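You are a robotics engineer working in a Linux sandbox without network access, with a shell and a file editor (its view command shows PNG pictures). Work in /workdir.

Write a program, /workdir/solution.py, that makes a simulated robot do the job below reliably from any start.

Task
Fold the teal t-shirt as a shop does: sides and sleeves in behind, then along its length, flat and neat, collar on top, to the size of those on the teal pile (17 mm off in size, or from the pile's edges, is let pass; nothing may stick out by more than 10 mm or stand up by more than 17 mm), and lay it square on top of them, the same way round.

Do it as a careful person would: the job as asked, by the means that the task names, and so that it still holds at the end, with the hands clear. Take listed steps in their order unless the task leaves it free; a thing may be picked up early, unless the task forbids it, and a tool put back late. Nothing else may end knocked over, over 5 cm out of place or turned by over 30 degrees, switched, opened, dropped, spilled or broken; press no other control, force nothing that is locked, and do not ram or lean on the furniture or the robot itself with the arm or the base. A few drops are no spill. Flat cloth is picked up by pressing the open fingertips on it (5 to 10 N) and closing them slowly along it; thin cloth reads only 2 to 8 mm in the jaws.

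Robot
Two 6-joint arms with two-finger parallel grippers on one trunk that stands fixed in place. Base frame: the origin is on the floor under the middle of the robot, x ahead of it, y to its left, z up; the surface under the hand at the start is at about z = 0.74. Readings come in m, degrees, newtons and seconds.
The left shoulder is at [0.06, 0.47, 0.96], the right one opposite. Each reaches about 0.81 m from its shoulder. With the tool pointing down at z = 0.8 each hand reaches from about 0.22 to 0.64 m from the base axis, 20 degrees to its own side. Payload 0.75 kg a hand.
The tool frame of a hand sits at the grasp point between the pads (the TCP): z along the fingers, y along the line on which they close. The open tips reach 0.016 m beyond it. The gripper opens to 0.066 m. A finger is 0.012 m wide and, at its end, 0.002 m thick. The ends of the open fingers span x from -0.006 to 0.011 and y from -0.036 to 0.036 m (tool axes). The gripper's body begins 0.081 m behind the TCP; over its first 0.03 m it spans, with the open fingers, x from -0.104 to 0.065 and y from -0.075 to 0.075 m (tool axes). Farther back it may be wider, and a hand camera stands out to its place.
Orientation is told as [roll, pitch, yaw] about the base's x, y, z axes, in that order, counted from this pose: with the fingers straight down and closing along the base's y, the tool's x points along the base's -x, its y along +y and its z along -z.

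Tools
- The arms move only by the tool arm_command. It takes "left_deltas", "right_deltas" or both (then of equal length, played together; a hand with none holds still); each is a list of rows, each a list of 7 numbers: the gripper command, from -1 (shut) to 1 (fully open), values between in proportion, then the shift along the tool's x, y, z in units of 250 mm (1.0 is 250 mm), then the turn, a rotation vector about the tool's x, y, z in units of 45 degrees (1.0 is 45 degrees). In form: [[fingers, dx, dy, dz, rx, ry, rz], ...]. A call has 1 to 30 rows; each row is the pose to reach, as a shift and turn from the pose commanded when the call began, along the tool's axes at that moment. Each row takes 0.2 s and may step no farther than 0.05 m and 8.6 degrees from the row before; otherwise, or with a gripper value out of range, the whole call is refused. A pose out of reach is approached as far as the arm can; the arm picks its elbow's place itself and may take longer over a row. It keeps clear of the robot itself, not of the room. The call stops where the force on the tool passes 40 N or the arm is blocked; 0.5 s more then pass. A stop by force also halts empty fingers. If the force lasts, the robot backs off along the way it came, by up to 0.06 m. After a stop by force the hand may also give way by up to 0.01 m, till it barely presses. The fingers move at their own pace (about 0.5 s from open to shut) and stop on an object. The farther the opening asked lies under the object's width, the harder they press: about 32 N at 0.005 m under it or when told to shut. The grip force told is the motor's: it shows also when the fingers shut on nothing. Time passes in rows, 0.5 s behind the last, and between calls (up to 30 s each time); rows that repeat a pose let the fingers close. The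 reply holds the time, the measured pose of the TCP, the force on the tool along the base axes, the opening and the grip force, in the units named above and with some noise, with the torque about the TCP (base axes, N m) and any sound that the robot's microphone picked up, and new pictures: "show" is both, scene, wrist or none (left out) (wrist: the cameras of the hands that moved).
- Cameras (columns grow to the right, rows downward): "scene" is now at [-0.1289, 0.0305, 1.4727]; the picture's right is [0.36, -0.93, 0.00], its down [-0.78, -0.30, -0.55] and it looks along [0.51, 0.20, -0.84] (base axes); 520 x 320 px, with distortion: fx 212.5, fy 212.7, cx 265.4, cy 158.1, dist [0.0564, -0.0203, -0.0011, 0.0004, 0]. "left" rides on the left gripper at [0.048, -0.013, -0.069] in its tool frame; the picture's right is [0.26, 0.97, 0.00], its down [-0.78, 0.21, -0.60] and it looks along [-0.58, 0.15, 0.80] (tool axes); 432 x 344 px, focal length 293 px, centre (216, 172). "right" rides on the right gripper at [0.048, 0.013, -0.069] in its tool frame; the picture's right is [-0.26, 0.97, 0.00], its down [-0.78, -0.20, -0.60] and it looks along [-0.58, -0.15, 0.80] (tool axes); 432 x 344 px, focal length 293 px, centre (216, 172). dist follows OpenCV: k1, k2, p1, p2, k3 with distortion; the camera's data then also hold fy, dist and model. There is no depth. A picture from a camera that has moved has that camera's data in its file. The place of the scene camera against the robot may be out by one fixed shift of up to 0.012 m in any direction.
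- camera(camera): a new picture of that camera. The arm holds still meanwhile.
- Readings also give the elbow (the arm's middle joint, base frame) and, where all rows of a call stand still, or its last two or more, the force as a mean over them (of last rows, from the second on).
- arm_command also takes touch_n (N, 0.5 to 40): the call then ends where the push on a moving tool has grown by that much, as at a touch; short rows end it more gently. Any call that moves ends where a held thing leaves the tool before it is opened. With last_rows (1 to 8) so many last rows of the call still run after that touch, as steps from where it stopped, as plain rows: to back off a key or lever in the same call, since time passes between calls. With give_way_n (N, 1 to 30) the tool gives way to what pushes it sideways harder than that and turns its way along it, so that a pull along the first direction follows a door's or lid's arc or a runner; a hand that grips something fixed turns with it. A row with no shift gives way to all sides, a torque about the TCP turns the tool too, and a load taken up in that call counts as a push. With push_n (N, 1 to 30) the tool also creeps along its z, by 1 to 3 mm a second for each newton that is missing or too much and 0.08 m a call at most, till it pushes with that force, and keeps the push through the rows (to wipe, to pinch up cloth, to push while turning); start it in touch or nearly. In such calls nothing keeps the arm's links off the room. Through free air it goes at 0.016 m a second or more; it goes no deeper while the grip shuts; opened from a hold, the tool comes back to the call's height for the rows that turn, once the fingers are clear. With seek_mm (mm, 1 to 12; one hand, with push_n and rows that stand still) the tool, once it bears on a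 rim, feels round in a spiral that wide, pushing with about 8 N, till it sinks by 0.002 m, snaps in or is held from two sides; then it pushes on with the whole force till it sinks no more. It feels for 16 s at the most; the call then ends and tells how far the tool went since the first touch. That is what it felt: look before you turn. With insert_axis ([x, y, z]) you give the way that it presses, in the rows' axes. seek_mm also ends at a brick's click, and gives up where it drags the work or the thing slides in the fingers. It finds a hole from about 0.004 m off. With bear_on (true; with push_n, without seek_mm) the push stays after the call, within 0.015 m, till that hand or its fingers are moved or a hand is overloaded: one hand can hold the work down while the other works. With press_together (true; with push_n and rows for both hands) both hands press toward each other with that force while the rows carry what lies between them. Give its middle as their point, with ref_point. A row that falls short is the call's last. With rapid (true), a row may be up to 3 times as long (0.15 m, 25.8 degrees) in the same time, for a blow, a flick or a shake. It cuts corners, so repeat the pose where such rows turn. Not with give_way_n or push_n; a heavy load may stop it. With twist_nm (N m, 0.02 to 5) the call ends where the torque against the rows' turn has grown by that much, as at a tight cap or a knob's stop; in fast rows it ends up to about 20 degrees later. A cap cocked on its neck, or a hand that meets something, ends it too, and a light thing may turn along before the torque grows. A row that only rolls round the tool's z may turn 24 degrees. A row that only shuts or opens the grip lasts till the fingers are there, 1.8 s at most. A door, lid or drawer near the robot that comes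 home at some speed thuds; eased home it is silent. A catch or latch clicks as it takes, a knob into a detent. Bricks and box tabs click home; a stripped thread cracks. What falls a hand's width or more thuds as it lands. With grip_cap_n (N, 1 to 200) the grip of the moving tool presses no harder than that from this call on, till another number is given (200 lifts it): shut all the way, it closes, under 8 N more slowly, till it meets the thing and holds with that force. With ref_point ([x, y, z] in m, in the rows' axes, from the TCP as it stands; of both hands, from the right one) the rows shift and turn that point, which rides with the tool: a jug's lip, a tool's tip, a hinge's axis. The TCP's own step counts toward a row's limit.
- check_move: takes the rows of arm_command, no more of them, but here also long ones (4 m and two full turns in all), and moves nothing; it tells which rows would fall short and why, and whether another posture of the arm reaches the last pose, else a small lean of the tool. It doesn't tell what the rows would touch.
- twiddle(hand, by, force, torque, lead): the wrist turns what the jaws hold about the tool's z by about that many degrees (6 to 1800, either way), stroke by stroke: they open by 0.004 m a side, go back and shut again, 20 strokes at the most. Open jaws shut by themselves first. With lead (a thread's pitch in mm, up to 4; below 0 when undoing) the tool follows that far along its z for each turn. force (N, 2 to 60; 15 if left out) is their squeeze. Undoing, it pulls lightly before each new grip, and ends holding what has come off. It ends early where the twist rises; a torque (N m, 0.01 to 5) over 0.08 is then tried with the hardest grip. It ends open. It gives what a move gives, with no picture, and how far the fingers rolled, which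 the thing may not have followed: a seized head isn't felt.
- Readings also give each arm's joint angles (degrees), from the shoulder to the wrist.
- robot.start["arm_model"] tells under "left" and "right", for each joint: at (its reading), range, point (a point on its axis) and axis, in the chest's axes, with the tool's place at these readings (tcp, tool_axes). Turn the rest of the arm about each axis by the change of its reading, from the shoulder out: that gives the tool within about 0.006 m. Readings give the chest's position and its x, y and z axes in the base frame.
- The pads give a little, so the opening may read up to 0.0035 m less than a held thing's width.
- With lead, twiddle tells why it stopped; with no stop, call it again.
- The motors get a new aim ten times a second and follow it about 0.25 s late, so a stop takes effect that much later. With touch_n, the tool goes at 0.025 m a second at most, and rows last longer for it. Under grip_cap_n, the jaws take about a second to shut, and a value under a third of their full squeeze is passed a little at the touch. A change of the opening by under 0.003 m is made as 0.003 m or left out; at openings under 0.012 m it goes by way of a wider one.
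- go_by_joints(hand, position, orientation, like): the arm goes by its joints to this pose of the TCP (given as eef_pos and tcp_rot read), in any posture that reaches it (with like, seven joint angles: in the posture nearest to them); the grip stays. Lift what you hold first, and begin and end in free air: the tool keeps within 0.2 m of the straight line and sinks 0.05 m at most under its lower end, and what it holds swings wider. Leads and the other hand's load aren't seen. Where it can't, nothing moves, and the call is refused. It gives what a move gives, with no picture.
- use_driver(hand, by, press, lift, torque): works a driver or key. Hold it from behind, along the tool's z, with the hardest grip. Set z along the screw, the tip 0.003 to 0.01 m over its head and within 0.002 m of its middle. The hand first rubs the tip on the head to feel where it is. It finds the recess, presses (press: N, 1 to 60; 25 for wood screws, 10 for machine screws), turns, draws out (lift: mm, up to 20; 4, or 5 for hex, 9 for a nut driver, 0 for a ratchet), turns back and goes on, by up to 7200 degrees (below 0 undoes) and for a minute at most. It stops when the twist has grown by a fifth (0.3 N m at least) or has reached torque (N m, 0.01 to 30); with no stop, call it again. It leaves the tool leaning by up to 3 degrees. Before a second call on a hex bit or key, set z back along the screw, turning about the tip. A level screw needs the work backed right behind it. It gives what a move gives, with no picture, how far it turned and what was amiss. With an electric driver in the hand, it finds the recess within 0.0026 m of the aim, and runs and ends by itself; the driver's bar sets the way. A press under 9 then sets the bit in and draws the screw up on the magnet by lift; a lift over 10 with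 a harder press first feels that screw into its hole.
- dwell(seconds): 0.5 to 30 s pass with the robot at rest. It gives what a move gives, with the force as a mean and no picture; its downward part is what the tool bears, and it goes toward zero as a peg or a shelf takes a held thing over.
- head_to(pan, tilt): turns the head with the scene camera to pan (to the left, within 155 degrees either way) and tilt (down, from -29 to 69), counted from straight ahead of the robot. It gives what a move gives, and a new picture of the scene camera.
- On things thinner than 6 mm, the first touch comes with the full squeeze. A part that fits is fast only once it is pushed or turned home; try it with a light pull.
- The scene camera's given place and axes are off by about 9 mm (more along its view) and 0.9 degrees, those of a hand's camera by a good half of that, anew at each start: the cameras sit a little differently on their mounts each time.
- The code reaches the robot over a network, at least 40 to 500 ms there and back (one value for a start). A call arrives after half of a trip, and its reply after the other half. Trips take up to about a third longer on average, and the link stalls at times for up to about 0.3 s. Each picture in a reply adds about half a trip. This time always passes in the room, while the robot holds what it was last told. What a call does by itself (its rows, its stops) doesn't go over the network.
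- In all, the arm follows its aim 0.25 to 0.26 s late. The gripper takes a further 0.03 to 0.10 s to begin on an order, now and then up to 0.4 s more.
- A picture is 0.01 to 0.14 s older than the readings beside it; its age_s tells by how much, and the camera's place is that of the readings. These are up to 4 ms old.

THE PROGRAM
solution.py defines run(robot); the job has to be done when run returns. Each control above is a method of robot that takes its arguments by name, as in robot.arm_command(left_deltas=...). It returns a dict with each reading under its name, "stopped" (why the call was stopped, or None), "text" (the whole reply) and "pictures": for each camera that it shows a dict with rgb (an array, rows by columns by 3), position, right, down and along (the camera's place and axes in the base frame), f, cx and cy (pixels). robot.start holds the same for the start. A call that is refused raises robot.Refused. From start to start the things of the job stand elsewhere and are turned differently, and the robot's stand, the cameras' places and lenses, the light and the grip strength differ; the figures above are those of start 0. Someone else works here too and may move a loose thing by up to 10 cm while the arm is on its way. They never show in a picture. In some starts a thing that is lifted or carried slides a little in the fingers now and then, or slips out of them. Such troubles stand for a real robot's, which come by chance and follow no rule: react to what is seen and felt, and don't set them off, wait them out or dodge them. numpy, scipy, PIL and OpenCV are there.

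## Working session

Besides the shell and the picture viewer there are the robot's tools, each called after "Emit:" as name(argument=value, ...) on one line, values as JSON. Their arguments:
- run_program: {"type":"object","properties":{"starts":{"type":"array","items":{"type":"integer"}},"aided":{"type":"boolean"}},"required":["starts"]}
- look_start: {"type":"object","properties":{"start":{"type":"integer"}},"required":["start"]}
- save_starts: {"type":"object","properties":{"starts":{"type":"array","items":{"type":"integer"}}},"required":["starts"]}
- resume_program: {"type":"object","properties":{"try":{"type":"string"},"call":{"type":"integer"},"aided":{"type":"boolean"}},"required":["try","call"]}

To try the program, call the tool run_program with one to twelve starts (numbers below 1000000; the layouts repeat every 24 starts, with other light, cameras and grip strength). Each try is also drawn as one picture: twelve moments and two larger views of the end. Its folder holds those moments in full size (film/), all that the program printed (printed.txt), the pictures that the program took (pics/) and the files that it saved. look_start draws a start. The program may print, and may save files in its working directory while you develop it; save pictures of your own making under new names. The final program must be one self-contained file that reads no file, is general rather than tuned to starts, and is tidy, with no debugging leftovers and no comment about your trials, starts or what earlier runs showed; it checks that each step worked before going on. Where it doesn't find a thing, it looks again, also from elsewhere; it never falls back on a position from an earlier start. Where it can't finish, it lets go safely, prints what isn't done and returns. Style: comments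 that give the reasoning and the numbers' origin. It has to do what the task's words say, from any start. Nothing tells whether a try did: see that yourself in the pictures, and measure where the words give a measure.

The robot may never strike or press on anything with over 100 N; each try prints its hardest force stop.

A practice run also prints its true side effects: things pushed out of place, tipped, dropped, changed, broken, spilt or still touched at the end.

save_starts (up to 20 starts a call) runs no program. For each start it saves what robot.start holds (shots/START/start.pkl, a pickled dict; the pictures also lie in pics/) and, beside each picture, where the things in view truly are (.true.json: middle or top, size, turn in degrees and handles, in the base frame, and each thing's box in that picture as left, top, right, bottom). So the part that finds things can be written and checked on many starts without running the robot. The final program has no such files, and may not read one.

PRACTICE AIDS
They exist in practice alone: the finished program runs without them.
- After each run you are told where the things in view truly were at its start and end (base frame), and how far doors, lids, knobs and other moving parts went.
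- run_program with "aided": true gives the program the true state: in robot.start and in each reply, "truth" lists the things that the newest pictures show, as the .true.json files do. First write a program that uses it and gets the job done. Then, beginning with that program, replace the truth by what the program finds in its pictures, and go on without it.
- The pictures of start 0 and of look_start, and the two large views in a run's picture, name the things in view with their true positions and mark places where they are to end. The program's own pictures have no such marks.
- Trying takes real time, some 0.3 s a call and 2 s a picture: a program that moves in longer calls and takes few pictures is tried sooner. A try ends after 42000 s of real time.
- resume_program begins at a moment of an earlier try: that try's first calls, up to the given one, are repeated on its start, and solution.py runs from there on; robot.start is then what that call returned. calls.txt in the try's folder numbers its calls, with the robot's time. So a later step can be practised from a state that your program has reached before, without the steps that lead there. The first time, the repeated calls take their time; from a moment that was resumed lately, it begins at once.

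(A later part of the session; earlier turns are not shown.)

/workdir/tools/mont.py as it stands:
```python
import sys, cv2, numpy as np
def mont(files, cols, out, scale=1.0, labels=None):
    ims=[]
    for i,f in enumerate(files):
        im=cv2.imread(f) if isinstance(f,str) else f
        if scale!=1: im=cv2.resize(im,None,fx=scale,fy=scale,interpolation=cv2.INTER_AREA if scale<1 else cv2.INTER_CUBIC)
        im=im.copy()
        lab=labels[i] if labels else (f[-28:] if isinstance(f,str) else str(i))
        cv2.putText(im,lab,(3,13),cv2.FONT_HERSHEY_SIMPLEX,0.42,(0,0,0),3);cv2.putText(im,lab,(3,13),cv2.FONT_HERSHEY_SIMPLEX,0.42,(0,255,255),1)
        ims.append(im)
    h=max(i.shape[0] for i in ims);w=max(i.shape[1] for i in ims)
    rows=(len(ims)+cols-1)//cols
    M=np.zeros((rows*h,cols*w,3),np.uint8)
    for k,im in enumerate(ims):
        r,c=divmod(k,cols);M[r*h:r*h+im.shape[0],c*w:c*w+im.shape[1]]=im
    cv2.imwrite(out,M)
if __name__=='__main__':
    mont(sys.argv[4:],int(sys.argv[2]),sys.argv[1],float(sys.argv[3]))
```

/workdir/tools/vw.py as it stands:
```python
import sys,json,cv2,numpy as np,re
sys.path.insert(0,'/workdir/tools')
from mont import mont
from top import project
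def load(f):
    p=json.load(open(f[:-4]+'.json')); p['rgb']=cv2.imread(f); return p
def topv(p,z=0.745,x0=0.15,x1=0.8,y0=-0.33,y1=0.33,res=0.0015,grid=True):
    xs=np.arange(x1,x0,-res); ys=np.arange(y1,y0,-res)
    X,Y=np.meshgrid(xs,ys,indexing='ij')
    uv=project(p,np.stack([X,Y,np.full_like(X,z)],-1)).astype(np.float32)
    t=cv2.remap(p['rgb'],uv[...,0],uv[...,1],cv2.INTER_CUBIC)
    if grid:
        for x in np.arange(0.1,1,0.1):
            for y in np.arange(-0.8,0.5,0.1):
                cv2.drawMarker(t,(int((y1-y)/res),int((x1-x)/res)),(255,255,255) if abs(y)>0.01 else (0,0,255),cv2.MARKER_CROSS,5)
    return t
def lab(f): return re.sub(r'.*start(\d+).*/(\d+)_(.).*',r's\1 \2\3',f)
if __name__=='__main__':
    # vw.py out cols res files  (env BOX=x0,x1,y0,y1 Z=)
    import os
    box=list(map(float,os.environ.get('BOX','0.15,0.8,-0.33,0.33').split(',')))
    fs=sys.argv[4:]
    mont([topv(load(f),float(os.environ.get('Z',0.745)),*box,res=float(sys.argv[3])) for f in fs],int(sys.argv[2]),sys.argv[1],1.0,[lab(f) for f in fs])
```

```bash
cd /workdir && sed -n 371,710p src/c_job.py
```

```text
        self.carry(hanging(0.50, 0.52, 45, twist=80), hanging(0.50, 0.52, 45), show='scene')
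        self.carry(hanging(0.69, 0.51, 60), hanging(0.69, 0.47, 60), step=0.04)
        self.carry(hanging(0.48, 0.33, 25, 0.015, 0.08, span=P['span2']), hanging(0.25, 0.19, 0, 0.025, 0.072, span=0.32), step=0.04, show='scene')

    def fold_near_side(self):
        """Lays the side that still hangs from the hands over onto the shirt's back."""
        middle = (self.arms.tip('left') + self.arms.tip('right'))[:2] / 2
        point, normal = edge(self.shirt(), np.array([1.0, 0.0]), middle + [0.22, -0.06], 0.08)
        frame = Frame(point - HALF_BODY * normal, -left_of(normal))
        along = frame.of(middle)[0]
        fold, hem_fold, cuff, hem = P['nfold'], P['nhem'], 0.225, 0.142

        slant = (fold - hem_fold) / 0.22

        def sides(at_cuff, at_hem):
            shortened = slant * (at_hem[0] + hem)
            return {'left': reaching('left', over(frame.at(along - 0.1575, at_cuff[0]), at_cuff[1]), pitched(-90)),
                    'right': reaching('right', over(frame.at(along + 0.1575 - shortened, at_hem[0]), at_hem[1]), pitched(-80))}
        self.carry(sides((-fold - 0.02, cuff - fold), (-hem_fold - 0.005, hem - hem_fold + 0.005)),
                   sides((-fold + 0.04, 0.8 * (cuff - fold)), (-hem_fold + 0.015, hem - hem_fold)),
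                   sides((cuff - 2 * fold, 0.016), (hem - 2 * hem_fold, 0.014)), step=0.03, show='both')
        self.let_go(left=0.012 * frame.across, right=0.012 * frame.across)

    def press(self, stations, push, step, retrace=False):
        """Presses the fingertips down, slides them through the stations, and lifts them off there or where they began."""
        def raised(station, rise):
            return {h: reaching(h, p.tip + rise * UP, p.axes, gap=p.gap) for h, p in station.items()}
        # Hands come and go at the height of the pile with the shirt on it and 5 cm more.
        high = max(0.09, TABLE + 0.15 - min(p.tip[2] for p in stations[0].values()))
        done = (self.arms.move(raised(stations[0], high), stations[0])
                and self.arms.move(*[stations[0]] * 9, *stations[1:], stations[-1], step=step, push_n=push, show='both'))
        if retrace and done:
            way_out = [*(raised(station, 0.015) for station in stations[-2::-1]), raised(stations[0], high)]
        else:
            way_out = [raised({h: self.arms.aim[h] for h in stations[0]}, rise) for rise in (0.03, high)]
        self.stand_back(*way_out, hands=tuple(stations[0]))
        return done

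    def body_frame(self, outline):
        """The frame of the crosswise shirt, from its far side seam, with the origin at the collar; and its length."""
        hem = farthest(outline, direction(-45))
        point, normal = edge(outline, np.array([1.0, 0.0]), hem + [0, 0.11], 0.09)
        frame = Frame(point - HALF_BODY * normal, -left_of(normal))
        ends = frame.of(outline)[:, 0]
        return Frame(frame.at(ends.min(), 0), frame.along), np.ptp(ends)

    def smooth(self):
        """Pulls out the pleat that hanging leaves at the armpit, and brings the far sleeve within reach."""
        frame, length = self.body_frame(self.shirt())
        goal = Frame(np.array([0.37, 0.36]), direction(-90))

        def pressed(frame, length):
            return {'left': Pose(over(frame.at(0.055, 0.01), 0.014), pitched(-50), 0.0),
                    'right': Pose(over(frame.at(length - 0.06, 0.01), 0.014), pitched(50), 0.0)}
        self.press([pressed(frame, length), pressed(goal, SHIRT_LENGTH + P['pull'])], 6, 0.015)

    def half_folded(self):
        """Whether the shirt lies flat on its face, with a straight fold near the robot and the far sleeve out."""
        outline = self.shirt()
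        frame, length = self.body_frame(outline)
        cuff = frame.of(farthest(outline, unit(frame.across - 0.35 * frame.along)))
        fold = frame.rim(outline, -1, np.arange(0.06, 0.41, 0.02))
        say('HALF', length, cuff, np.round(1000 * fold[::2]), printed_area(self.view('scene'), outline, 0.005))
        return (abs(length - SHIRT_LENGTH) < 0.02 and np.linalg.norm(cuff - (0.105, 0.245)) < 0.035
                and 0.04 < fold.min() and fold.max() < 0.105 and printed_area(self.view('scene'), outline, 0.005) < 0.001)

    def fold_first_side(self):
        """Gets from the heap to a shirt that lies crosswise on its face with its near side folded in.

        A shirt that comes to lie badly is hung up anew by its far side, which also turns it over.
        """
        lying = 'heap'
        for _ in range(8):
            try:
                if lying == 'heap':
                    self.attempt(self.spread)
                    self.attempt(self.pinch_open_side, 2)
                else:
                    self.attempt(lambda: self.pinch(self.far_corners()))
                    self.carry({h: reaching(h, self.arms.tip(h) + [-0.03, 0, 0.12], self.arms.aim[h].axes) for h in HANDS})
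                lying = 'heap'
                self.lay_crosswise()
                self.fold_near_side()
                self.smooth()
                lying = 'crosswise'
                if self.half_folded():
                    return
            except Trouble as trouble:
                say('MISHAP', trouble)
                lying = 'heap'
                self.put_down()
        raise Trouble('the shirt does not come to lie flat')

    def near_fold_frame(self):
        outline = self.shirt()
        middle = (outline.min(0) + outline.max(0)) / 2
        point, normal = edge(outline, np.array([-1.0, 0.0]), middle, 0.18)
        return outline, Frame(point - normal * PILE_WIDTH / 2, left_of(normal))

    def far_corners(self):
        outline, frame = self.near_fold_frame()
        along, across = frame.along, frame.across
        to_cuff, to_hem = unit(across - 0.35 * along), unit(across + along)
        hem_part = outline[frame.of(outline)[:, 0] > 0.1]
        return {'left': Corner(farthest(outline, to_cuff), to_cuff, -0.006 * to_cuff, to_cuff, heading(along) + 20, roll=3,
                               opening=0.034, thickest=0.0045),
                'right': Corner(farthest(hem_part, to_hem), to_hem, -0.007 * across - 0.014 * along, across, heading(along), roll=2)}

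    def fold_far_side(self):
        """Folds the far side and its sleeve in, so that a strip as wide as the pile is left."""
        self.pinch(self.far_corners())
        _, frame = self.near_fold_frame()
        along, across, yaw = frame.along, frame.across, heading(frame.along)
        (cuff_along, cuff), (hem_along, hem) = (frame.of(self.arms.tip(hand)) for hand in HANDS)
        # The strip tapers a little, so that its hem half will lie hidden under its collar half.
        cuff_end, hem_fold = 2 * P['fold'] - cuff, P['hemfold']
        hem_end = 2 * hem_fold - hem

        def sides(at_cuff, at_hem, twist, lean):
            beta = (P['nfold'] - P['nhem']) / 0.315
            alpha = (P['fold'] - P['hemfold'] - P['nfold'] + P['nhem']) / 0.22
            return {'left': reaching('left', over(frame.at(cuff_along - beta * (cuff - at_cuff[0]), at_cuff[0]), at_cuff[1]),
                                     leaned(pitched(yaw + twist), -across, lean)),
                    'right': reaching('right', over(frame.at(hem_along - (alpha + beta) * (hem - at_hem[0]), at_hem[0]), at_hem[1]),
                                      leaned(pitched(yaw + lean / 2), -across, lean))}
        self.carry(sides((cuff - 0.04, 0.055), (hem - 0.012, 0.035), 15, 0), sides((hem_fold, 0.11), (hem_fold + 0.005, 0.072), 0, 0),
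                   sides((cuff_end + 0.06, 0.08), (hem_end + 0.025, 0.058), -5, 8), step=0.035)
        self.carry(self.against_trail(sides((cuff_end, 0.022), (hem_end, 0.015), -6, 16)), step=0.03, show='both')
        self.let_go(left=-P['fsweep'] * unit(across + 0.3 * along), right=-0.02 * across)

    def rectangle(self, along, reach, height=0.006):
        """The folded shirt's frame, length and width; along is roughly its long direction."""
        outline = self.shirt(height)
        middle = outline.mean(0)
        (left, left_normal), (right, right_normal) = (edge(outline, side * left_of(along), middle, reach) for side in (1, -1))
        frame = Frame((left + right) / 2, -left_of(unit(left_normal - right_normal)))
        ends = frame.of(outline)[:, 0]
        return (Frame(frame.at((ends.min() + ends.max()) / 2, 0), frame.along), np.ptp(ends),
                (left - right) @ frame.across)

    def fold_length(self):
        """Lays the hem half over the sleeves, so that they stay in when the shirt is turned over."""
        outline = self.shirt()
        frame, length, width = self.rectangle(direction(-90), 0.17)
        # The left hand reaches only the near corner, and only aslant; pitched, it also clears the right one.
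        yaw = {hand: heading(frame.along) + 90 - 35 * SIDE[hand] for hand in HANDS}
        corners = {}
        for hand, pitch in zip(HANDS, (P['lpitch'], P['rpitch'])):
            aside = -SIDE[hand] * frame.across
            corners[hand] = Corner(farthest(outline, unit(frame.along + aside)), unit(frame.along + aside),
                                   -P['bite'] * frame.along - P['lat'] * aside, direction(yaw[hand] - 90), yaw[hand], pitch, roll=P['hemroll'])
        places = self.pinch(corners, via=[{h: Pose(over(c.place + [0, 0.1 * SIDE[h]], 0.16), pitched(c.yaw, c.pitch)) for h, c in corners.items()}])
        left, right = (frame.of(self.arms.tip(hand)) for hand in HANDS)
        start, (askew, half) = (left + right) / 2, (right - left) / 2
        bite = np.mean([frame.of(place)[0] for place in places.values()]) - start[0] + 0.019
        say('GRIPS', left, right, length, width, bite)

        def hem(frame, along, height, slope, lean):
            """The grip that is nearer the hem's edge leads in the cloth's own direction, or the strip would hang askew."""
            ahead, up = askew * direction(slope)
            return {h: reaching(h, over(frame.at(along - SIDE[h] * ahead, -SIDE[h] * (half + 0.003)), height - SIDE[h] * up),
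                                leaned(pitched(yaw[h], pitch), -SIDE[h] * frame.along, turn))
                    for h, pitch, turn in zip(HANDS, (P['lpitch'], P['rpitch']), lean)}
        # The hands share too little room for the whole fold, so they first draw the strip toward them.
        frame = Frame(frame.at(*start), frame.along)
        self.carry(hem(frame, 0.02, 0.1, 50, (8, 0)), step=0.035)
        self.carry(self.against_trail(hem(frame, frame.origin[1] + P['back'], 0.225, 75, (18, 0))), step=0.035, show='both')
        outline = self.shirt()
        tips = frame.at(frame.of(outline)[:, 0].min(), 0)
        point, normal = edge(outline, -frame.across, tips + 0.1 * frame.along, 0.06)
        collar = Frame(point - normal * width / 2, left_of(normal))
        collar = Frame(collar.at(collar.of(outline)[:, 0].min(), 0), collar.along)
        along = collar.along
        say('COLLAR', short(collar), [collar.of(self.arms.tip(h)) for h in HANDS])
        self.carry(hem(collar, P['short'] + bite + 0.17, 0.22, 90, (12, 0)), hem(collar, P['short'] + bite + 0.05, 0.095, 120, (4, 0.6 * P['rlean'])), step=0.04, show='both')
        self.carry(self.against_trail(hem(collar, P['short'] + bite, 0.032, 170, (0, P['rlean']))), step=0.03, show='both')
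        say('END', [collar.of(self.arms.tip(h)) for h in HANDS], [self.arms.tip(h)[2] for h in HANDS])
        self.let_go(left=-P['sweep'] * along, right=-P['sweep'] * along)

    def slide(self, way, height, push, hands=HANDS, behind=0.0, skew=0, part=0.012):
        """Presses shut fingers on a thing and slides it through the frames of way.

        Two hands stand side by side, this far behind its middle and askew by this angle. They lean
        apart, so pressing brings their tips together; parting them by as much keeps cloth taut.
        """
        frames = [a.toward(b, share) for a, b in zip(way, way[1:]) for share in np.arange(0, 1, 0.2)] + [way[-1]]
        pair = len(hands) - 1
        stations = []
        for i, frame in enumerate(frames):
            yaw, half = heading(frame.along) + skew, 0.065 + part * min(1, i / 2)
            stations.append({h: reaching(h, over(frame.at(-behind, 0) + pair * SIDE[h] * half * direction(yaw + 90), height),
                                         pitched(yaw), 18 * pair, 0.0) for h in hands})
        return self.press(stations, push, 0.03)

    def make_room(self):
        """Slides the pile aside where it stands in the way of the hem."""
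        overlap = pile_corners(self.pile)[:, 1].max() + 0.22
        if overlap > 0:
            goal = Frame(self.pile.origin - [0, overlap + 0.015], self.pile.along)
            self.slide([self.pile, goal], PILE_HEIGHT + 0.012, 10, ('right',))
            self.find_pile(goal.origin)

    def packet(self, along):
        return self.rectangle(along, 0.08, 0.015)

    def stage(self):
        """Turns the folded shirt's collar end toward the robot; it lags the fingers by a twelfth of the turn."""
        shirt = self.packet(direction(-90))[0]
        for _ in range(3):
            lag = shirt.turn_to(STAGE) / 12
            self.slide([shirt, STAGE.moved(0, 0, lag)], 0.03, 4, skew=min(40, 6 * lag))
            shirt = self.packet(STAGE.along)[0]
            if shirt.near(STAGE, 0.03, 10):
                return
        raise Trouble('the folded shirt does not slide')

    def fetch_pile(self):
        """Slides the pile onto the bench: one hand brings it within reach of both, and both turn it."""
        for _ in range(4):
            if self.pile.origin[1] < BENCH.origin[1] - 0.03:
                way = [Frame(BENCH.origin + [0, aside], self.pile.along) for aside in (-0.1, 0.005) if BENCH.origin[1] + aside > self.pile.origin[1]]
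                self.slide([self.pile, *way], PILE_HEIGHT + 0.012, 10, ('right',))
            else:
                # The soft arms take up about 7 degrees of a turn.
                self.slide([self.pile, BENCH.moved(0, 0, np.clip(2 * self.pile.turn_to(BENCH), -7, 7))], PILE_HEIGHT + 0.02, 6, part=0.006)
            self.find_pile(BENCH.origin)
            if self.pile.near(BENCH, 0.025, 8):
                return
        if not self.pile.near(BENCH, 0.045, 15):
            raise Trouble('the pile does not slide')

    def turn_onto_pile(self):
        """Takes the folded shirt by both ends of its crease, lets it hang and lays it face up on the pile."""
        arms, pile = self.arms, self.pile
        shirt, length, _ = self.packet(STAGE.along)

        def holding(frame, along, half, height, lean=0):
            yaw = heading(frame.along)
            return {h: reaching(h, over(frame.at(along, half * SIDE[h]), height),
                                leaned(pitched(yaw + (90 - lean / 2) * SIDE[h], -14), -frame.along, lean)) for h in HANDS}

        def crease_ends(frame, along, height):
            outward = np.sign(along) * frame.along
            return {h: Corner(frame.at(along, 0.09 * SIDE[h]), unit(SIDE[h] * frame.across + outward),
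                              -0.008 * outward - 0.02 * SIDE[h] * frame.across, outward, heading(frame.along) + 90 * SIDE[h],
                              pitch=-14, roll=4, opening=0.045, height=height, shape='rounded') for h in HANDS}
        # The pile's corners are looked at from where the hands will let go, so the arms' own errors cancel.
        arms.move(holding(pile, -0.1, 0.12, 0.22), *[holding(pile, -0.1, 0.075, 0.125)] * 2, show='wrist')
        ends = [self.corner_close_up(hand, corner) for hand, corner in crease_ends(pile, -PILE_LENGTH / 2, 0.052).items()]
        if any(end is None for end in ends):
            raise Trouble('the pile is not where it was seen')
        goal = Frame((ends[0] + ends[1]) / 2, pile.along)
        say('GOAL', short(goal), short(Frame(pile.at(-PILE_LENGTH / 2, 0), pile.along)))
        self.pinch(crease_ends(shirt, length / 2 - 0.008, 0.015), hover=0.075,
                   via=[holding(pile, -0.05, 0.075, 0.17), holding(shirt, 0.1, 0.075, 0.16)])
        left, right = (arms.tip(hand)[:2] for hand in HANDS)
        start, half = Frame((left + right) / 2, -left_of(unit(left - right))), np.linalg.norm(left - right) / 2

        def at(along, height, lean=0):
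            return holding(goal, P['end'] + along, half + 0.002, PILE_HEIGHT + height, lean)
        self.carry(holding(start, 0, half, 0.08), holding(start, 0.01, half + 0.002, 0.3), at(P['out'], 0.255),
                   at(P['out'] - 0.015, 0.21, 4), at(0.16, 0.15, 8), at(0.06, 0.08, 12), step=0.045, show='both')
        tell(self, 'mid')
        self.carry(self.against_trail(at(0, 0.024, P['lean'])), step=0.025, show='both')
        tell(self, 'down')
        self.let_go(left=-0.02 * goal.along, right=-0.02 * goal.along)
        tell(self, 'laid')

    def note_laid(self):
        top = self.folded(PILE_HEIGHT + 0.026, self.pile.origin)
        self.laid = Frame(top.of(self.pile.origin), direction(top.turn_to(self.pile)))

    def from_above(self, height):
        """The right hand's view of the pile from straight above, and the teal outline in it."""
        view = self.look_down(self.pile.moved(0, 0, -90), PILE_HEIGHT)
        self.stand_back(hands=('right',))
        # The print may cut the outline into pieces.
        pieces = [p for p in view.patches(grid_round(self.pile.origin, 0.18, 0.001), height)
                  if np.all(np.abs(self.pile.of(p.mean(0))) < (0.14, 0.11))]
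        if not pieces:
            raise Trouble('the pile is not where it was seen')
        return view, np.concatenate(pieces)

    def sight_pile(self):
        """The frame of the pile's top shirt in the view from above."""
        view, outline = self.from_above(PILE_HEIGHT - 0.003)
        prints = white_hills(view, outline, PILE_HEIGHT - 0.003)
        if not prints:
            raise Trouble('the pile is not where it was seen')
        return print_frame(prints[0])

    def overhang(self, sight):
        """How far the shirt sticks out beyond the pile, and the shift and turn that would centre it."""
        along, across = sight.of(self.from_above(PILE_HEIGHT + 0.018)[1]).T
        front, rear = ((half.min() + half.max()) / 2 for half in (across[along > 0], across[along < -0.05]))
        out = np.array([-along.min(), along.max(), across.max(), -across.min()]) - np.repeat([PILE_LENGTH / 2, PILE_WIDTH / 2], 2)
        say('OVERHANG', np.round(1000 * out), np.round(1000 * np.array([front, rear])))
        return out.max(), (-(along.min() + along.max()) / 2, -(0.6 * front + 0.4 * rear), math.degrees((rear - front) / 0.14))

    def square(self, sight):
        """Slides the shirt on the pile till it is centred; the cloth takes up the first 6 mm of a slide."""
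        for _ in range(2):
            out, (along, across, turn) = self.overhang(sight)
            shift = np.array([along, across])
            if out < 0.008 or (np.linalg.norm(shift) < 0.005 and abs(turn) < 3):
                return
            say('FIX', shift, turn)
            self.slide([self.pile, self.pile.moved(*(shift + 0.006 * np.tanh(shift / 0.004)), 1.5 * turn)], PILE_HEIGHT + 0.035, 3, part=0.004)
            tell(self, 'squared')

    def pat(self):
        """Presses the air out from under the shirt's thickest places: the sleeves and the crease."""
        def above(place, height):
            return {'right': reaching('right', over(self.pile.at(*place), PILE_HEIGHT + height), pitched(heading(self.pile.along)), gap=OPEN)}
        places = ((0.03, 0.04), (0.03, -0.04), (-0.02, 0), (-0.095, 0.04), (-0.095, -0.04))
        self.arms.move(above(places[0], 0.1))
        for place in places:
            self.arms.move(*(above(place, height) for height in (0.06, 0.008, 0.008, 0.07)), step=0.035)
        self.stand_back(hands=('right',))

    def return_pile(self):
        """Pushes the pile back by its lowest shirt: pressing on top would slide the folded shirt off."""
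        for _ in range(9):
            strokes = way_home(self.pile, self.home)[1]
            if not strokes or self.pile.near(self.home, 0.02, 12):
                break
            stroke = strokes[0]
            # The fingertips come down well clear of the pile and glide on the table.
            poses = [stroke.pusher(0, CLEAR), *map(stroke.pusher, np.linspace(0, stroke.length, 2 + int(stroke.length / 0.04)))]
            self.press([{'right': reaching('right', pose.tip, pose.axes, gap=OPEN)} for pose in poses], 2, 0.015, retrace=True)
            self.find_pile(stroke.end().origin)
            say('SHOVE', np.array(stroke[1:]), short(stroke.pile), short(stroke.end()), short(self.pile))
        if not self.pile.near(self.home, 0.04, 25):
            raise Trouble('the pile is not back in its place')
```

```bash
cd /workdir && cat src/z_dev.py exp/p4.py build.sh; ls; ls runs | tail -15
```

```text
# ======================= development harness (not part of the final program)
import inspect, pickle, time, os
LOGF = open('log.txt', 'w')
def say(*a): print(*[np.round(x, 4).tolist() if isinstance(x, np.ndarray) else x for x in a], file=LOGF, flush=True)
def things(r):
    t = r.get('truth'); return (t['things'] if isinstance(t, dict) else t) or []
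def true_shirt(r):
    t = [x for x in things(r) if x['name'] == 'teal t-shirt']; return t[0] if t else None
def variant(batch):
    for k in range(100):
        try: os.close(os.open(f'/tmp/variant_{batch}_{k}', os.O_CREAT | os.O_EXCL)); return k
        except FileExistsError: pass
class Tap:
    def __init__(s, robot):
        s.r = robot; s.start = robot.start; s.Refused = robot.Refused; s.t0 = time.time(); s.log = [('start', dict(robot.start), None)]; s.notes = []
    def __getattr__(s, name):
        def call(**kw):
            f = inspect.currentframe().f_back; names = []; arms = None
            while f and f.f_code.co_name not in ('run', 'core_run'):
                if f.f_code.co_name == 'move': arms = f.f_locals.get('self'); rows = f.f_locals['rows']; last = f.f_locals['last']
                elif not f.f_code.co_name.startswith(('<', 'wrapped')): names.append(f.f_code.co_name)
                f = f.f_back
            r = getattr(s.r, name)(**kw)
            hs = [h for h in HANDS if h + '_deltas' in kw]
            tag = '.'.join(names[::-1]) + ('!' if 'push_n' in kw else '') + ' ' + ('both' if len(hs) == 2 else hs[0] if hs else name)
            s.log.append((tag, dict(r), {h: tuple(rows[h][last]) for h in hs} if arms else None))
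            say(f"[{len(s.log)-1}] {tag} t={r.get('time_s')} real={time.time()-s.t0:.0f}", r.get('stopped') or '', [l for l in r['text'].split('\n') if 'reach' in l or 'sound' in l] or '')
            for h in hs:
                R = tool_axes(r[h + '_tcp_rot']); tip = np.array(r[h + '_eef_pos']) + TIP * R[:, 2]
                m = min(slack(h, p.tip, p.axes) for p in rows[h][1:])
                say('    ', h, 'tip', tip, r[h + '_tcp_rot'], 'err', np.round(1000 * (tip - rows[h][last].tip)).astype(int), 'F', r[h + '_contact_force'], 'gap', r[h + '_finger_gap'], f'!!slack {m:.3f}' if m < -0.002 else '', f"!!j7 {r[h+'_joint angles'][6]}" if abs(r[h+'_joint angles'][6])>168 else '')
            t = true_shirt(r)
            if t: say('     shirt', t['own_corners'], t['neck'], t['top_z'])
            return r
        return call
    def save(s): pickle.dump(s.log, open('log.pkl', 'wb'))

import glob
def resumed(robot,run):
    for d in glob.glob(f'/workdir/runs/{run}_start*'):
        if f"t={robot.start['time_s']} " not in open(d+'/log.txt').read(): continue
        for i,(t,r,c) in enumerate(pickle.load(open(d+'/log.pkl','rb'))):
            if r['time_s']==robot.start['time_s'] and np.allclose(r['left_eef_pos'],robot.start['left_eef_pos'],atol=0.0006) and np.allclose(r['right_eef_pos'],robot.start['right_eef_pos'],atol=0.0006):
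                j=Job(robot); j.correction,p=pickle.load(open(d+'/state.pkl','rb')); j.pile=Frame(*p)
                pickle.dump((j.correction,tuple(j.pile)),open('state.pkl','wb'))
                if c: j.arms.aim.update({h:Pose(*p) for h,p in c.items()})
                j.arms.reading=r
                return j,int(d.split('start')[-1]),t
def tell(j,tag=''):
    r=j.arms.reading; T=true_shirt(r); p=[x for x in things(r) if x['name'].startswith('fold') and x['centre'][2]>0.785]
    if T and p:
        f=Frame(np.array(p[0]['centre'][:2]),direction(p[0]['yaw']+90)); c=np.array(T['corners'])
        say('TELL',tag,p[0]['centre'],p[0]['yaw'],np.round(1000*np.c_[f.of(c),c[:,2]-0.802]).astype(int).tolist(),T['top_z'])
def slabs(j,tag):
    S=sorted([x for x in things(j.arms.reading) if x['name'].startswith('fold')],key=lambda x:-x['centre'][2])
    say('SLABS',tag,[(x['centre'][0],x['centre'][1],x['yaw']+90) for x in S])
def scan(j,place,height=0.02,back=True):
    axes = pitched(bearing('right', place) - 150, -37)
    camera = axes @ np.array([0.048, 0.013, -0.069 - TIP]); side=np.append(axes[:2,1],0)
    for k in (-1,1):
        st={'right': Pose(over(place, height + 0.33) - camera+0.04*k*side+0.03*np.append(unit(axes[:2,0]),0)*-1, axes, OPEN)}
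        j.arms.move(st,st,st,show='wrist')
    if back: j.stand_back()
def _spy(name):
    f=getattr(Job,name)
    def wrapped(self,*a,**k):
        r=f(self,*a,**k); say('  >',name,*[x for x in a if isinstance(x,str)],*([a[1].place] if name=='corner_close_up' else []),'->',short(r)); return r
    setattr(Job,name,wrapped)
def short(r):
    if isinstance(r,Frame): return f"F({r.origin[0]:.3f},{r.origin[1]:.3f},{heading(r.along):.1f})"
    if isinstance(r,tuple): return ' '.join(short(x) for x in r)
    return str(np.round(r,4)) if isinstance(r,(float,np.ndarray)) else str(r)
for n in ('corner_close_up','rectangle','body_frame','folded'): _spy(n)
def run(robot):
    t=Tap(robot)
    try: job(t)
    except Trouble as e: say('TROUBLE',e); print('TROUBLE',e)
    finally: t.save()
P=dict(span=0.285,span2=0.305,pull=0.025,nfold=0.075,nhem=0.073,fold=0.0575,hemfold=0.0535,fsweep=0.03,bite=0.010,lat=0.012,lpitch=26,rpitch=-6,rlean=26,back=0.195,short=0.008,sweep=0.03,hemroll=7,end=0.019,out=0.225,lean=15)
VAR=[dict(),dict(nfold=0.077,nhem=0.068,fold=0.0625,hemfold=0.0435),dict(nfold=0.078,nhem=0.060,fold=0.0655,hemfold=0.0275),dict(nfold=0.08,nhem=0.088,fold=0.0725,hemfold=0.08)]
def first_side(j):
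    j.attempt(j.spread); j.attempt(j.pinch_open_side,2); j.lay_crosswise(); j.fold_near_side(); j.smooth()
    say('HALFOK',j.half_folded())
def job(robot):
    v=variant('p4')%3; P.update(VAR[v]); j=Job(robot); say('variant',v,P)
    j.calibrate(); j.find_pile(); j.home=j.pile; say('HOME',short(j.home)); slabs(j,'start')
    pickle.dump((j.correction,tuple(j.pile)),open('state.pkl','wb'))
    j.make_room(); first_side(j); j.attempt(j.fold_far_side,2)
    j.look_down(Frame(np.array([0.37,0.12]),direction(0)),0.0); j.stand_back()
    j.attempt(j.fold_length,2); j.stage(); j.look_down(STAGE,0.02); j.stand_back()
    j.find_pile(j.pile.origin); j.fetch_pile(); slabs(j,'fetched'); sight=j.sight_pile(); say('SIGHT',short(sight))
    j.attempt(j.turn_onto_pile,1); slabs(j,'laid'); j.square(sight); slabs(j,'squared')
    j.pat(); j.overhang(sight); tell(j,'patted'); j.note_laid()
    j.return_pile(); slabs(j,'home'); tell(j,'end')
#!/bin/bash
cd /workdir; cat src/a_base.py src/b_vision.py src/c_job.py src/z_dev.py exp/$1.py > solution.py; python3 -m py_compile solution.py && python3 -m pyflakes solution.py 2>/dev/null | grep -v "unused\|multiple" ; rm -f /tmp/variant_$1_*
__pycache__
build.sh
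exp
log.txt
pics
runs
shots
solution.py
src
src_old44
src_old62
src_old64
src_old65
src_old68
src_old69
start0
tools
v
066_start149
067_start149
068_start149
069_start156
069_start157
069_start158
069_start159
069_start160
069_start161
069_start162
069_start163
069_start168
069_start169
069_start170
069_start171
```

```bash
cd /workdir && ls tools; cat tools/pics.py; sed -n 1,60p runs/069_start169/log.txt | cut -c1-220
```

```text
core.py
crop.py
cuffs.py
dry.py
dry2.py
dry3.py
dry4.py
dry5.py
dry6.py
lg.sh
miss.py
mont.py
pics.py
pilefit.py
pinches.py
seq.py
snaps.py
stereo.py
t1.py
t2.py
t3.py
t4.py
t5.py
t6.py
t7.py
t8.py
t9.py
top.py
u1.py
u2.py
u3.py
u4.py
v1.py
vw.py
w1.py
zoom.py
# pics.py out cols scale run cam tagregex[:k] [starts]   -> montage of pictures in log.pkl; cam 'top' = rectified scene
import sys,pickle,re,glob,os,cv2,numpy as np
sys.path.insert(0,'/workdir/tools')
from mont import mont
from vw import topv
out,cols,scale,run=sys.argv[1],int(sys.argv[2]),float(sys.argv[3]),sys.argv[4]
specs=sys.argv[5].split(',')
ds=sorted(glob.glob(f'/workdir/runs/{run}_start*'),key=lambda d:int(d.split('start')[-1]))
if len(sys.argv)>6: ds=[f'/workdir/runs/{run}_start{s}' for s in sys.argv[6].split(',')]
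box=list(map(float,os.environ.get('BOX','0.18,0.72,-0.29,0.29').split(',')))
crop=os.environ.get('CROP')
ims=[];labs=[]
for d in ds:
    try: L=pickle.load(open(d+'/log.pkl','rb'))
    except Exception as e: continue
    v=open(d+'/log.txt').readline().split()[1:2]
    for sp in specs:
        cam,tag,*k=sp.split(':')
        c={'top':'scene','s':'scene','l':'left','r':'right','tl':'left','tr':'right'}[cam]
        hits=[(t,r['pictures'][c]) for t,r,_ in L if re.search(tag,t) and c in (r.get('pictures') or {})]
        if k:
            try: hits=[hits[int(k[0])]]
            except IndexError: hits=[]
        if not hits and len(specs)>1 and ims: ims.append(np.zeros_like(ims[-1])); labs.append('')
        for t,p in hits:
            p=dict(p); p['rgb']=np.ascontiguousarray(p['rgb'][...,::-1])
            if cam[0]=='t': im=topv(p,float(os.environ.get('Z',0.745)),*box,res=0.002/scale)
            else:
                im=p['rgb']
                if crop: x0,y0,x1,y1=map(int,crop.split(',')); im=im[y0:y1,x0:x1]
                im=cv2.resize(im,None,fx=scale,fy=scale,interpolation=cv2.INTER_AREA if scale<1 else cv2.INTER_CUBIC)
            ims.append(im); labs.append(f"s{d.split('start')[-1]} v{''.join(v)} {t}")
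mont(ims,cols,out,1.0,labs)
variant 1 {'span': 0.285, 'span2': 0.305, 'pull': 0.025, 'nfold': 0.077, 'nhem': 0.068, 'fold': 0.0625, 'hemfold': 0.0435, 'fsweep': 0.03, 'bite': 0.01, 'lat': 0.012, 'lpitch': 26, 'rpitch': -6, 'rlean': 26, 'back': 0.19
[1] job.calibrate.stand_back both t=2.2 real=2  
     left tip [0.3015, 0.4524, 1.1186] [-0.8, -25.5, -19.2] err [2, 2, -1] F [0.6, 1.1, 1.4] gap 0.066  
     right tip [0.2976, -0.4521, 1.1187] [0.8, -25.1, 19.4] err [-2, -2, -1] F [-0.6, 0.6, 0.1] gap 0.066  
     shirt [[0.335, 0.039, 0.742], [0.365, -0.048, 0.742], [0.395, -0.075, 0.741], [0.353, 0.104, 0.741]] [0.498, 0.003, 0.742] 0.813
[2] job.calibrate head_to t=3.6 real=4  
     shirt [[0.335, 0.039, 0.742], [0.365, -0.048, 0.742], [0.395, -0.075, 0.741], [0.353, 0.104, 0.741]] [0.498, 0.003, 0.742] 0.813
[3] job.calibrate both t=6.4 real=7  
     left tip [0.2725, 0.2213, 0.8632] [0.2, -30.7, -69.7] err [2, 1, 3] F [0.3, -0.3, 1.1] gap 0.0  
     right tip [0.2688, -0.1551, 0.8626] [-0.4, -30.1, 69.7] err [-1, -5, 3] F [-0.5, -0.8, -0.8] gap 0.0  
     shirt [[0.335, 0.039, 0.742], [0.365, -0.048, 0.742], [0.395, -0.075, 0.741], [0.353, 0.104, 0.741]] [0.498, 0.003, 0.742] 0.813
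[4] job.calibrate both t=8.3 real=9  
     left tip [0.4177, 0.1978, 0.8603] [-0.3, -30.2, -70.1] err [-2, -2, 0] F [-1.4, -0.1, 0.1] gap 0.0  
     right tip [0.4476, -0.2001, 0.8642] [0.3, -30.3, 69.7] err [-2, 0, 4] F [-1.6, -0.9, 0.3] gap 0.0  
     shirt [[0.335, 0.039, 0.742], [0.365, -0.048, 0.742], [0.395, -0.075, 0.741], [0.353, 0.104, 0.741]] [0.498, 0.003, 0.742] 0.813
[5] job.calibrate both t=10.3 real=11  
     left tip [0.5757, 0.1473, 0.8618] [-0.5, -30.0, -70.1] err [-4, -3, 2] F [-3.0, 2.2, -0.3] gap 0.0  
     right tip [0.5968, -0.1982, 0.8607] [0.3, -30.2, 70.3] err [-3, 2, 1] F [-3.2, -1.6, -0.9] gap 0.0  
     shirt [[0.335, 0.039, 0.742], [0.365, -0.048, 0.742], [0.395, -0.075, 0.741], [0.353, 0.104, 0.741]] [0.498, 0.003, 0.742] 0.813
[6] job.calibrate both t=12.5 real=13  
     left tip [0.549, 0.0272, 0.8609] [-0.2, -29.7, -70.1] err [-1, -3, 1] F [-3.9, 3.4, -0.1] gap 0.0  
     right tip [0.6601, -0.4195, 0.8592] [1.0, -30.7, 69.0] err [0, 1, -1] F [-3.9, 0.4, -0.9] gap 0.0  
     shirt [[0.335, 0.039, 0.742], [0.365, -0.048, 0.742], [0.395, -0.075, 0.741], [0.353, 0.104, 0.741]] [0.498, 0.003, 0.742] 0.813
[7] job.calibrate both t=14.8 real=16  
     left tip [0.2719, 0.0513, 0.8551] [0.4, -29.4, -70.3] err [2, 1, -5] F [1.3, -1.0, -0.3] gap 0.0  
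     right tip [0.5964, -0.5945, 0.8467] [2.3, -31.3, 68.5] err [-4, 5, -13] F [-0.8, 0.5, -1.2] gap 0.0  
     shirt [[0.335, 0.039, 0.742], [0.365, -0.048, 0.742], [0.395, -0.075, 0.741], [0.353, 0.104, 0.741]] [0.498, 0.003, 0.742] 0.813
[8] job.calibrate.stand_back both t=17.9 real=19  
     left tip [0.2954, 0.4492, 1.118] [-1.2, -25.2, -19.6] err [-5, -1, -2] F [-0.6, -0.2, -1.6] gap 0.066  
     right tip [0.2973, -0.4526, 1.1133] [1.3, -25.0, 19.5] err [-3, -3, -7] F [-0.1, -1.0, -0.5] gap 0.0658  
     shirt [[0.335, 0.039, 0.742], [0.365, -0.048, 0.742], [0.395, -0.075, 0.741], [0.353, 0.104, 0.741]] [0.498, 0.003, 0.742] 0.813
  > folded -> F(0.505,-0.491,-1.0)
HOME F(0.505,-0.491,-1.0)
SLABS start [(0.501, -0.489, -1.0), (0.506, -0.496, 0.0), (0.51, -0.492, -3.0)]
[9] job.first_side.attempt.spread.pinch both t=21.0 real=22  
     left tip [0.3192, 0.0925, 0.8092] [0.2, -13.6, -56.1] err [-1, 4, 2] F [-0.8, 1.9, 0.4] gap 0.066  
     right tip [0.3907, -0.0754, 0.8107] [-0.1, -14.0, 48.5] err [-1, -4, 4] F [-0.8, -1.1, -0.2] gap 0.0658  
     shirt [[0.335, 0.039, 0.742], [0.365, -0.048, 0.742], [0.395, -0.075, 0.741], [0.353, 0.104, 0.741]] [0.498, 0.003, 0.742] 0.813
  > corner_close_up left [0.3064, 0.1] -> [0.3135 0.1063]
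  > corner_close_up right [0.39, -0.0894] -> [ 0.3848 -0.0868]
[10] job.first_side.attempt.spread.pinch both t=22.6 real=36  
     left tip [0.3281, 0.0916, 0.7655] [0.0, -14.4, -56.5] err [0, -2, 4] F [0.1, -0.6, 0.3] gap 0.055  
     right tip [0.389, -0.0688, 0.7636] [-0.1, -14.0, 49.0] err [3, -2, 3] F [-0.3, -1.1, 1.6] gap 0.0548  
     shirt [[0.335, 0.039, 0.742], [0.366, -0.047, 0.741], [0.395, -0.075, 0.741], [0.353, 0.104, 0.741]] [0.498, 0.003, 0.742] 0.812
[11] job.first_side.attempt.spread.pinch both t=23.4 real=52  
     left tip [0.328, 0.0935, 0.7531] [0.0, -14.5, -56.6] err [2, -5, 5] F [0.1, -1.0, 0.4] gap 0.055  
     right tip [0.3878, -0.0674, 0.7545] [-0.1, -14.6, 48.9] err [6, 1, 6] F [0.6, 0.2, 0.6] gap 0.0548  
     shirt [[0.335, 0.039, 0.742], [0.368, -0.045, 0.741], [0.395, -0.074, 0.741], [0.353, 0.104, 0.741]] [0.498, 0.003, 0.742] 0.812
[12] job.first_side.attempt.spread.pinch! both t=32.3 real=286  
     left tip [0.3309, 0.0927, 0.7413] [0.0, -14.7, -56.4] err [5, -6, -6] F [-1.5, 1.7, 7.6] gap 0.0037  
     right tip [0.3872, -0.06, 0.744] [0.1, -15.5, 49.1] err [5, 9, -4] F [0.4, 1.4, 6.3] gap 0.0038  
     shirt [[0.333, 0.037, 0.742], [0.383, -0.049, 0.741], [0.391, -0.058, 0.743], [0.34, 0.09, 0.741]] [0.498, 0.003, 0.742] 0.811
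[13] job.first_side.attempt.spread.carry both t=35.5 real=369  
     left tip [0.4538, 0.2038, 1.1493] [-1.5, -49.3, -50.2] err [-4, -12, -11] F [1.8, -6.1, 0.9] gap 0.003  
     right tip [0.457, -0.201, 1.1508] [1.2, -48.6, 50.3] err [-1, 15, -9] F [1.8, 6.7, 1.2] gap 0.0038  
     shirt [[0.446, -0.095, 1.077], [0.455, -0.176, 1.119], [0.461, -0.198, 1.151], [0.433, 0.224, 1.089]] [0.469, -0.012, 1.0] 1.168
[14] job.first_side.attempt.spread.carry both t=37.6 real=408  
     left tip [0.4456, 0.2024, 1.1414] [-2.2, -48.4, -49.8] err [-12, -14, -19] F [1.0, -4.7, -2.3] gap 0.0029  
     right tip [0.4544, -0.1999, 1.1397] [2.2, -47.8, 50.2] err [-4, 16, -20] F [-0.5, 5.5, -1.8] gap 0.0038  
     shirt [[0.433, -0.095, 1.061], [0.451, -0.176, 1.107], [0.458, -0.196, 1.14], [0.437, 0.213, 1.074]] [0.468, -0.012, 0.987] 1.158
```

```bash
cd /workdir && cat tools/u3.py; cat tools/u4.py; cat tools/w1.py; cat tools/core.py
```

```text
exec(open('tools/core.py').read())
import re
def hullish(V,f,h):
    os_=V.patches(grid_round(f.origin,0.16,0.001),h); os_=[o for o in os_ if (np.abs(f.of(o.mean(0)))<(0.12,0.1)).all()]
    return np.concatenate(os_)
ims=[];labs=[]
def draw(W,g,h,lab):
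    u,v=np.meshgrid(np.arange(0.15,-0.15,-0.0008),np.arange(0.13,-0.13,-0.0008),indexing='ij'); G=g.origin+u[...,None]*g.along+v[...,None]*g.across
    im=np.ascontiguousarray(np.clip(W.colours(G,h)*1.3,0,255).astype(np.uint8)[...,::-1])
    for m,c in ((0,(0,255,255)),(0.01,(0,0,255))):
        cv2.rectangle(im,(round((0.13-0.0945-m)/0.0008),round((0.15-0.1145-m)/0.0008)),(round((0.13+0.0945+m)/0.0008),round((0.15+0.1145+m)/0.0008)),c,1)
    ims.append(im); labs.append(lab)
for run in sys.argv[1].split(','):
  for s,L in logs(run):
    corr=pickle.load(open(f'/workdir/runs/{run}_start{s}/state.pkl','rb'))[0]
    k=[i for i,(t,r,_) in enumerate(L) if 'turn_onto_pile' in t]
    if not k: continue
    downs=[i for i,(t,r,_) in enumerate(L) if 'look_down' in t and 'right' in (r.get('pictures') or {})]
    b=[i for i in downs if i<k[0]][-1]; after=[i for i in downs if i>k[-1]]
    if not after: continue
    V=View(L[b][1]['pictures']['right'],corr['right']); p=true_pile(L[b:]); f=Frame(np.array(p['centre'][:2]),direction(p['yaw']+90))
    o=hullish(V,f,0.052)
    (l,ln),(r_,rn)=(edge(o,sg*f.across,f.origin,0.08) for sg in (1,-1)); g=Frame((l+r_)/2,-left_of(unit(ln-rn)))
    q=g.of(o)[:,0]; g=g.moved((q.min()+q.max())/2)
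    size=np.array([np.ptp(q),(l-r_)@g.across])
    if len(sys.argv)>2: draw(V,g,0.052,f'{s} pile')
    for a in after:
        W=View(L[a][1]['pictures']['right'],corr['right']); o2=hullish(W,f,0.075); q=g.of(o2)
        pl=np.arange(-0.1,0.101,0.025)
        print(s,a,'pile',np.round(1000*size),np.round(1000*f.of(g.origin)),round(f.turn_to(g),1),'top',round(1000*(true_shirt(L[a][1])['top_z']-0.802)),'ends',np.round(1000*(np.array([-q[:,0].min(),q[:,0].max()])-0.1145)),'L',np.round(1000*(g.rim(o2,1,pl)-0.0945)).astype(int),'R',np.round(1000*(g.rim(o2,-1,pl)-0.0945)).astype(int))
        draw(W,g,0.075,f'{run} {s}.{a}')
mont(ims,min(6,len(ims)),'/tmp/a.png',1.0,labs)
exec(open('tools/core.py').read())
import re
ims=[];labs=[]
for run in sys.argv[1].split(','):
  for s,L in logs(run,list(map(int,sys.argv[2].split(','))) if len(sys.argv)>2 else None):
    corr=pickle.load(open(f'/workdir/runs/{run}_start{s}/state.pkl','rb'))[0]
    downs=[i for i,(t,r,_) in enumerate(L) if 'look_down' in t and 'right' in (r.get('pictures') or {})]
    def last(p): 
        k=[i for i,(t,r,_) in enumerate(L) if re.search(p,t)]; k=[i for i in downs if k and i>k[-1]]; return k[0] if k else None
    for name,i,h,sg in (('strip',last('fold_far_side'),0.01,-1),('stage',last(r'job\.stage'),0.015,1),('laid',last('turn_onto_pile'),0.075,1)):
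        if i is None: continue
        V=View(L[i][1]['pictures']['right'],corr['right']); T=true_shirt(L[i][1]); c=np.array(T['corners'])[:,:2]; m=c.mean(0)
        up=unit(np.array(T['neck'][:2])-m); g=Frame(m,up)
        o=np.concatenate([o for o in V.patches(grid_round(m,0.27,0.001),h) if (np.abs(g.of(o.mean(0)))<(0.12,0.09)).all()])
        if name=='strip': g=g.moved(0.1)
        (l,ln),(r_,rn)=(edge(o,k*g.across,g.origin,0.08) for k in (1,-1)); g=Frame((l+r_)/2,-left_of(unit(ln-rn)))
        g=g.moved(g.of(o)[:,0].max()); pl=-np.arange(0.04,0.39 if name=='strip' else 0.23,0.03)
        a,b=g.rim(o,1,pl),g.rim(o,-1,pl)
        if name!='laid': a,b=b,a
        print(s,name,'len',round(1000*np.ptp(g.of(o)[:,0])),'W',np.round(1000*(a+b)).astype(int),'near',np.round(1000*b).astype(int))
        u,v=np.meshgrid(np.arange(0.02,-0.27,-0.001),np.arange(0.125,-0.125,-0.001)*(1 if name=='laid' else -1),indexing='ij'); G=g.origin+u[...,None]*g.along+v[...,None]*g.across
        im=np.ascontiguousarray(np.clip(V.colours(G,h)*1.3,0,255).astype(np.uint8)[...,::-1]); cv2.rectangle(im,(30,20),(219,249),(0,255,255),1); ims.append(im); labs.append(f'{s} {name} {round(1000*(T["top_z"]-(0.802 if name=="laid" else 0.74)))}')
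mont(ims,min(6,len(ims)),'/tmp/a.png',1.0,labs)
exec(open('/workdir/tools/core.py').read())
import time
rng=np.random.default_rng(0)
H=[(0.45,-0.39,-4),(0.5,-0.49,-1),(0.357,-0.59,-27),(0.54,-0.53,12),(0.473,-0.405,33),(0.427,-0.647,-22),(0.325,-0.515,20),(0.545,-0.595,-29),(0.4,-0.423,-29),(0.579,-0.627,-22),(0.392,-0.64,13),(0.354,-0.384,8),(0.442,-0.524,16),(0.475,-0.495,-30),
(0.536,-0.45,-33),(0.62,-0.53,-33),(0.62,-0.53,33),(0.32,-0.5,-33),(0.32,-0.5,33),(0.47,-0.39,-33)]
def sim(home,noise,v=False):
    n=lambda s:noise*rng.normal()*s
    p=Frame(BENCH.origin+[n(0.008),n(0.01)],direction(heading(BENCH.along)+n(4))); k=0
    for k in range(9):
        seen=p.moved(n(0.003),n(0.004),n(1.5))
        t=time.time(); c,S=way_home(seen,home)
        if not S or seen.near(home,0.02,12): break
        s=S[0]
        if v: print('     ',np.round(s[1:],3),np.round(s.end().origin,3),round(heading(s.end().along)),round(c,3),len(S),round(time.time()-t,1),[np.round(posture('right',*q[:2]),2).tolist() for q in (s.pusher(0,CLEAR),s.pusher(s.length))])
        L=max(0,s.length+n(0.009))
        p=Stroke(p,s.side,L,s.skew*(1-noise*rng.uniform(0,0.6))+n(2),s.bend*(1-noise*rng.uniform(0,0.4))+n(30)).end()
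    return np.linalg.norm(p.origin-home.origin),abs(p.turn_to(home)),k,home.of(p.origin)
N=int(sys.argv[1])
for x,y,h in H:
    home=Frame(np.array([x,y]),direction(h)); r0=sim(home,0,len(sys.argv)>2); R=np.array([sim(home,1)[:3] for _ in range(N)] or [r0[:3]])
    print((x,y,h),'ideal',np.round(1000*r0[3]),round(r0[1]),r0[2],'| mean',round(1000*R[:,0].mean()),round(R[:,1].mean()),round(R[:,2].mean(),1),'max',round(1000*R[:,0].max()),round(R[:,1].max()),'fail',np.mean((R[:,0]>0.045)|(R[:,1]>27)).round(2),flush=True)
import glob,pickle,numpy as np,cv2,sys
sys.path.insert(0,'/workdir/tools')
from mont import mont
for f in sorted(glob.glob('/workdir/src/[a-y]_*.py')): exec(compile(open(f).read(),f,'exec'))
def logs(run,starts=None):
    for d in sorted(glob.glob(f'/workdir/runs/{run}_start*'),key=lambda d:int(d.split('start')[-1])):
        s=int(d.split('start')[-1])
        if starts and s not in starts: continue
        try: yield s,pickle.load(open(d+'/log.pkl','rb'))
        except FileNotFoundError: pass
def things(r):
    t = r.get('truth'); return (t['things'] if isinstance(t, dict) else t) or []
def true_shirt(r):
    t = [x for x in things(r) if x['name'] == 'teal t-shirt']; return t[0] if t else None
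def true_pile(L):
    for _,r,_ in L:
        for x in things(r):
            if x['name'].startswith('folded') and x['centre'][2]>0.785: return x
def pose_of(r,h):
    R=tool_axes(r[h+'_tcp_rot']); return Pose(np.array(r[h+'_eef_pos'])+TIP*R[:,2],R)
np.set_printoptions(precision=4,suppress=True,linewidth=200)
```

```bash
cd /workdir && python3 tools/u3.py 069 >/dev/null; cp /tmp/a.png /tmp/b.png; BOX=0.25,0.6,-0.17,0.17 python3 tools/pics.py /tmp/c.png 6 1.5 069 'top:calibrate.stand_back:1'; python3 tools/pics.py /tmp/d.png 6 0.7 069 'r:spread.pinch :0'
```

```text
(no output)
```

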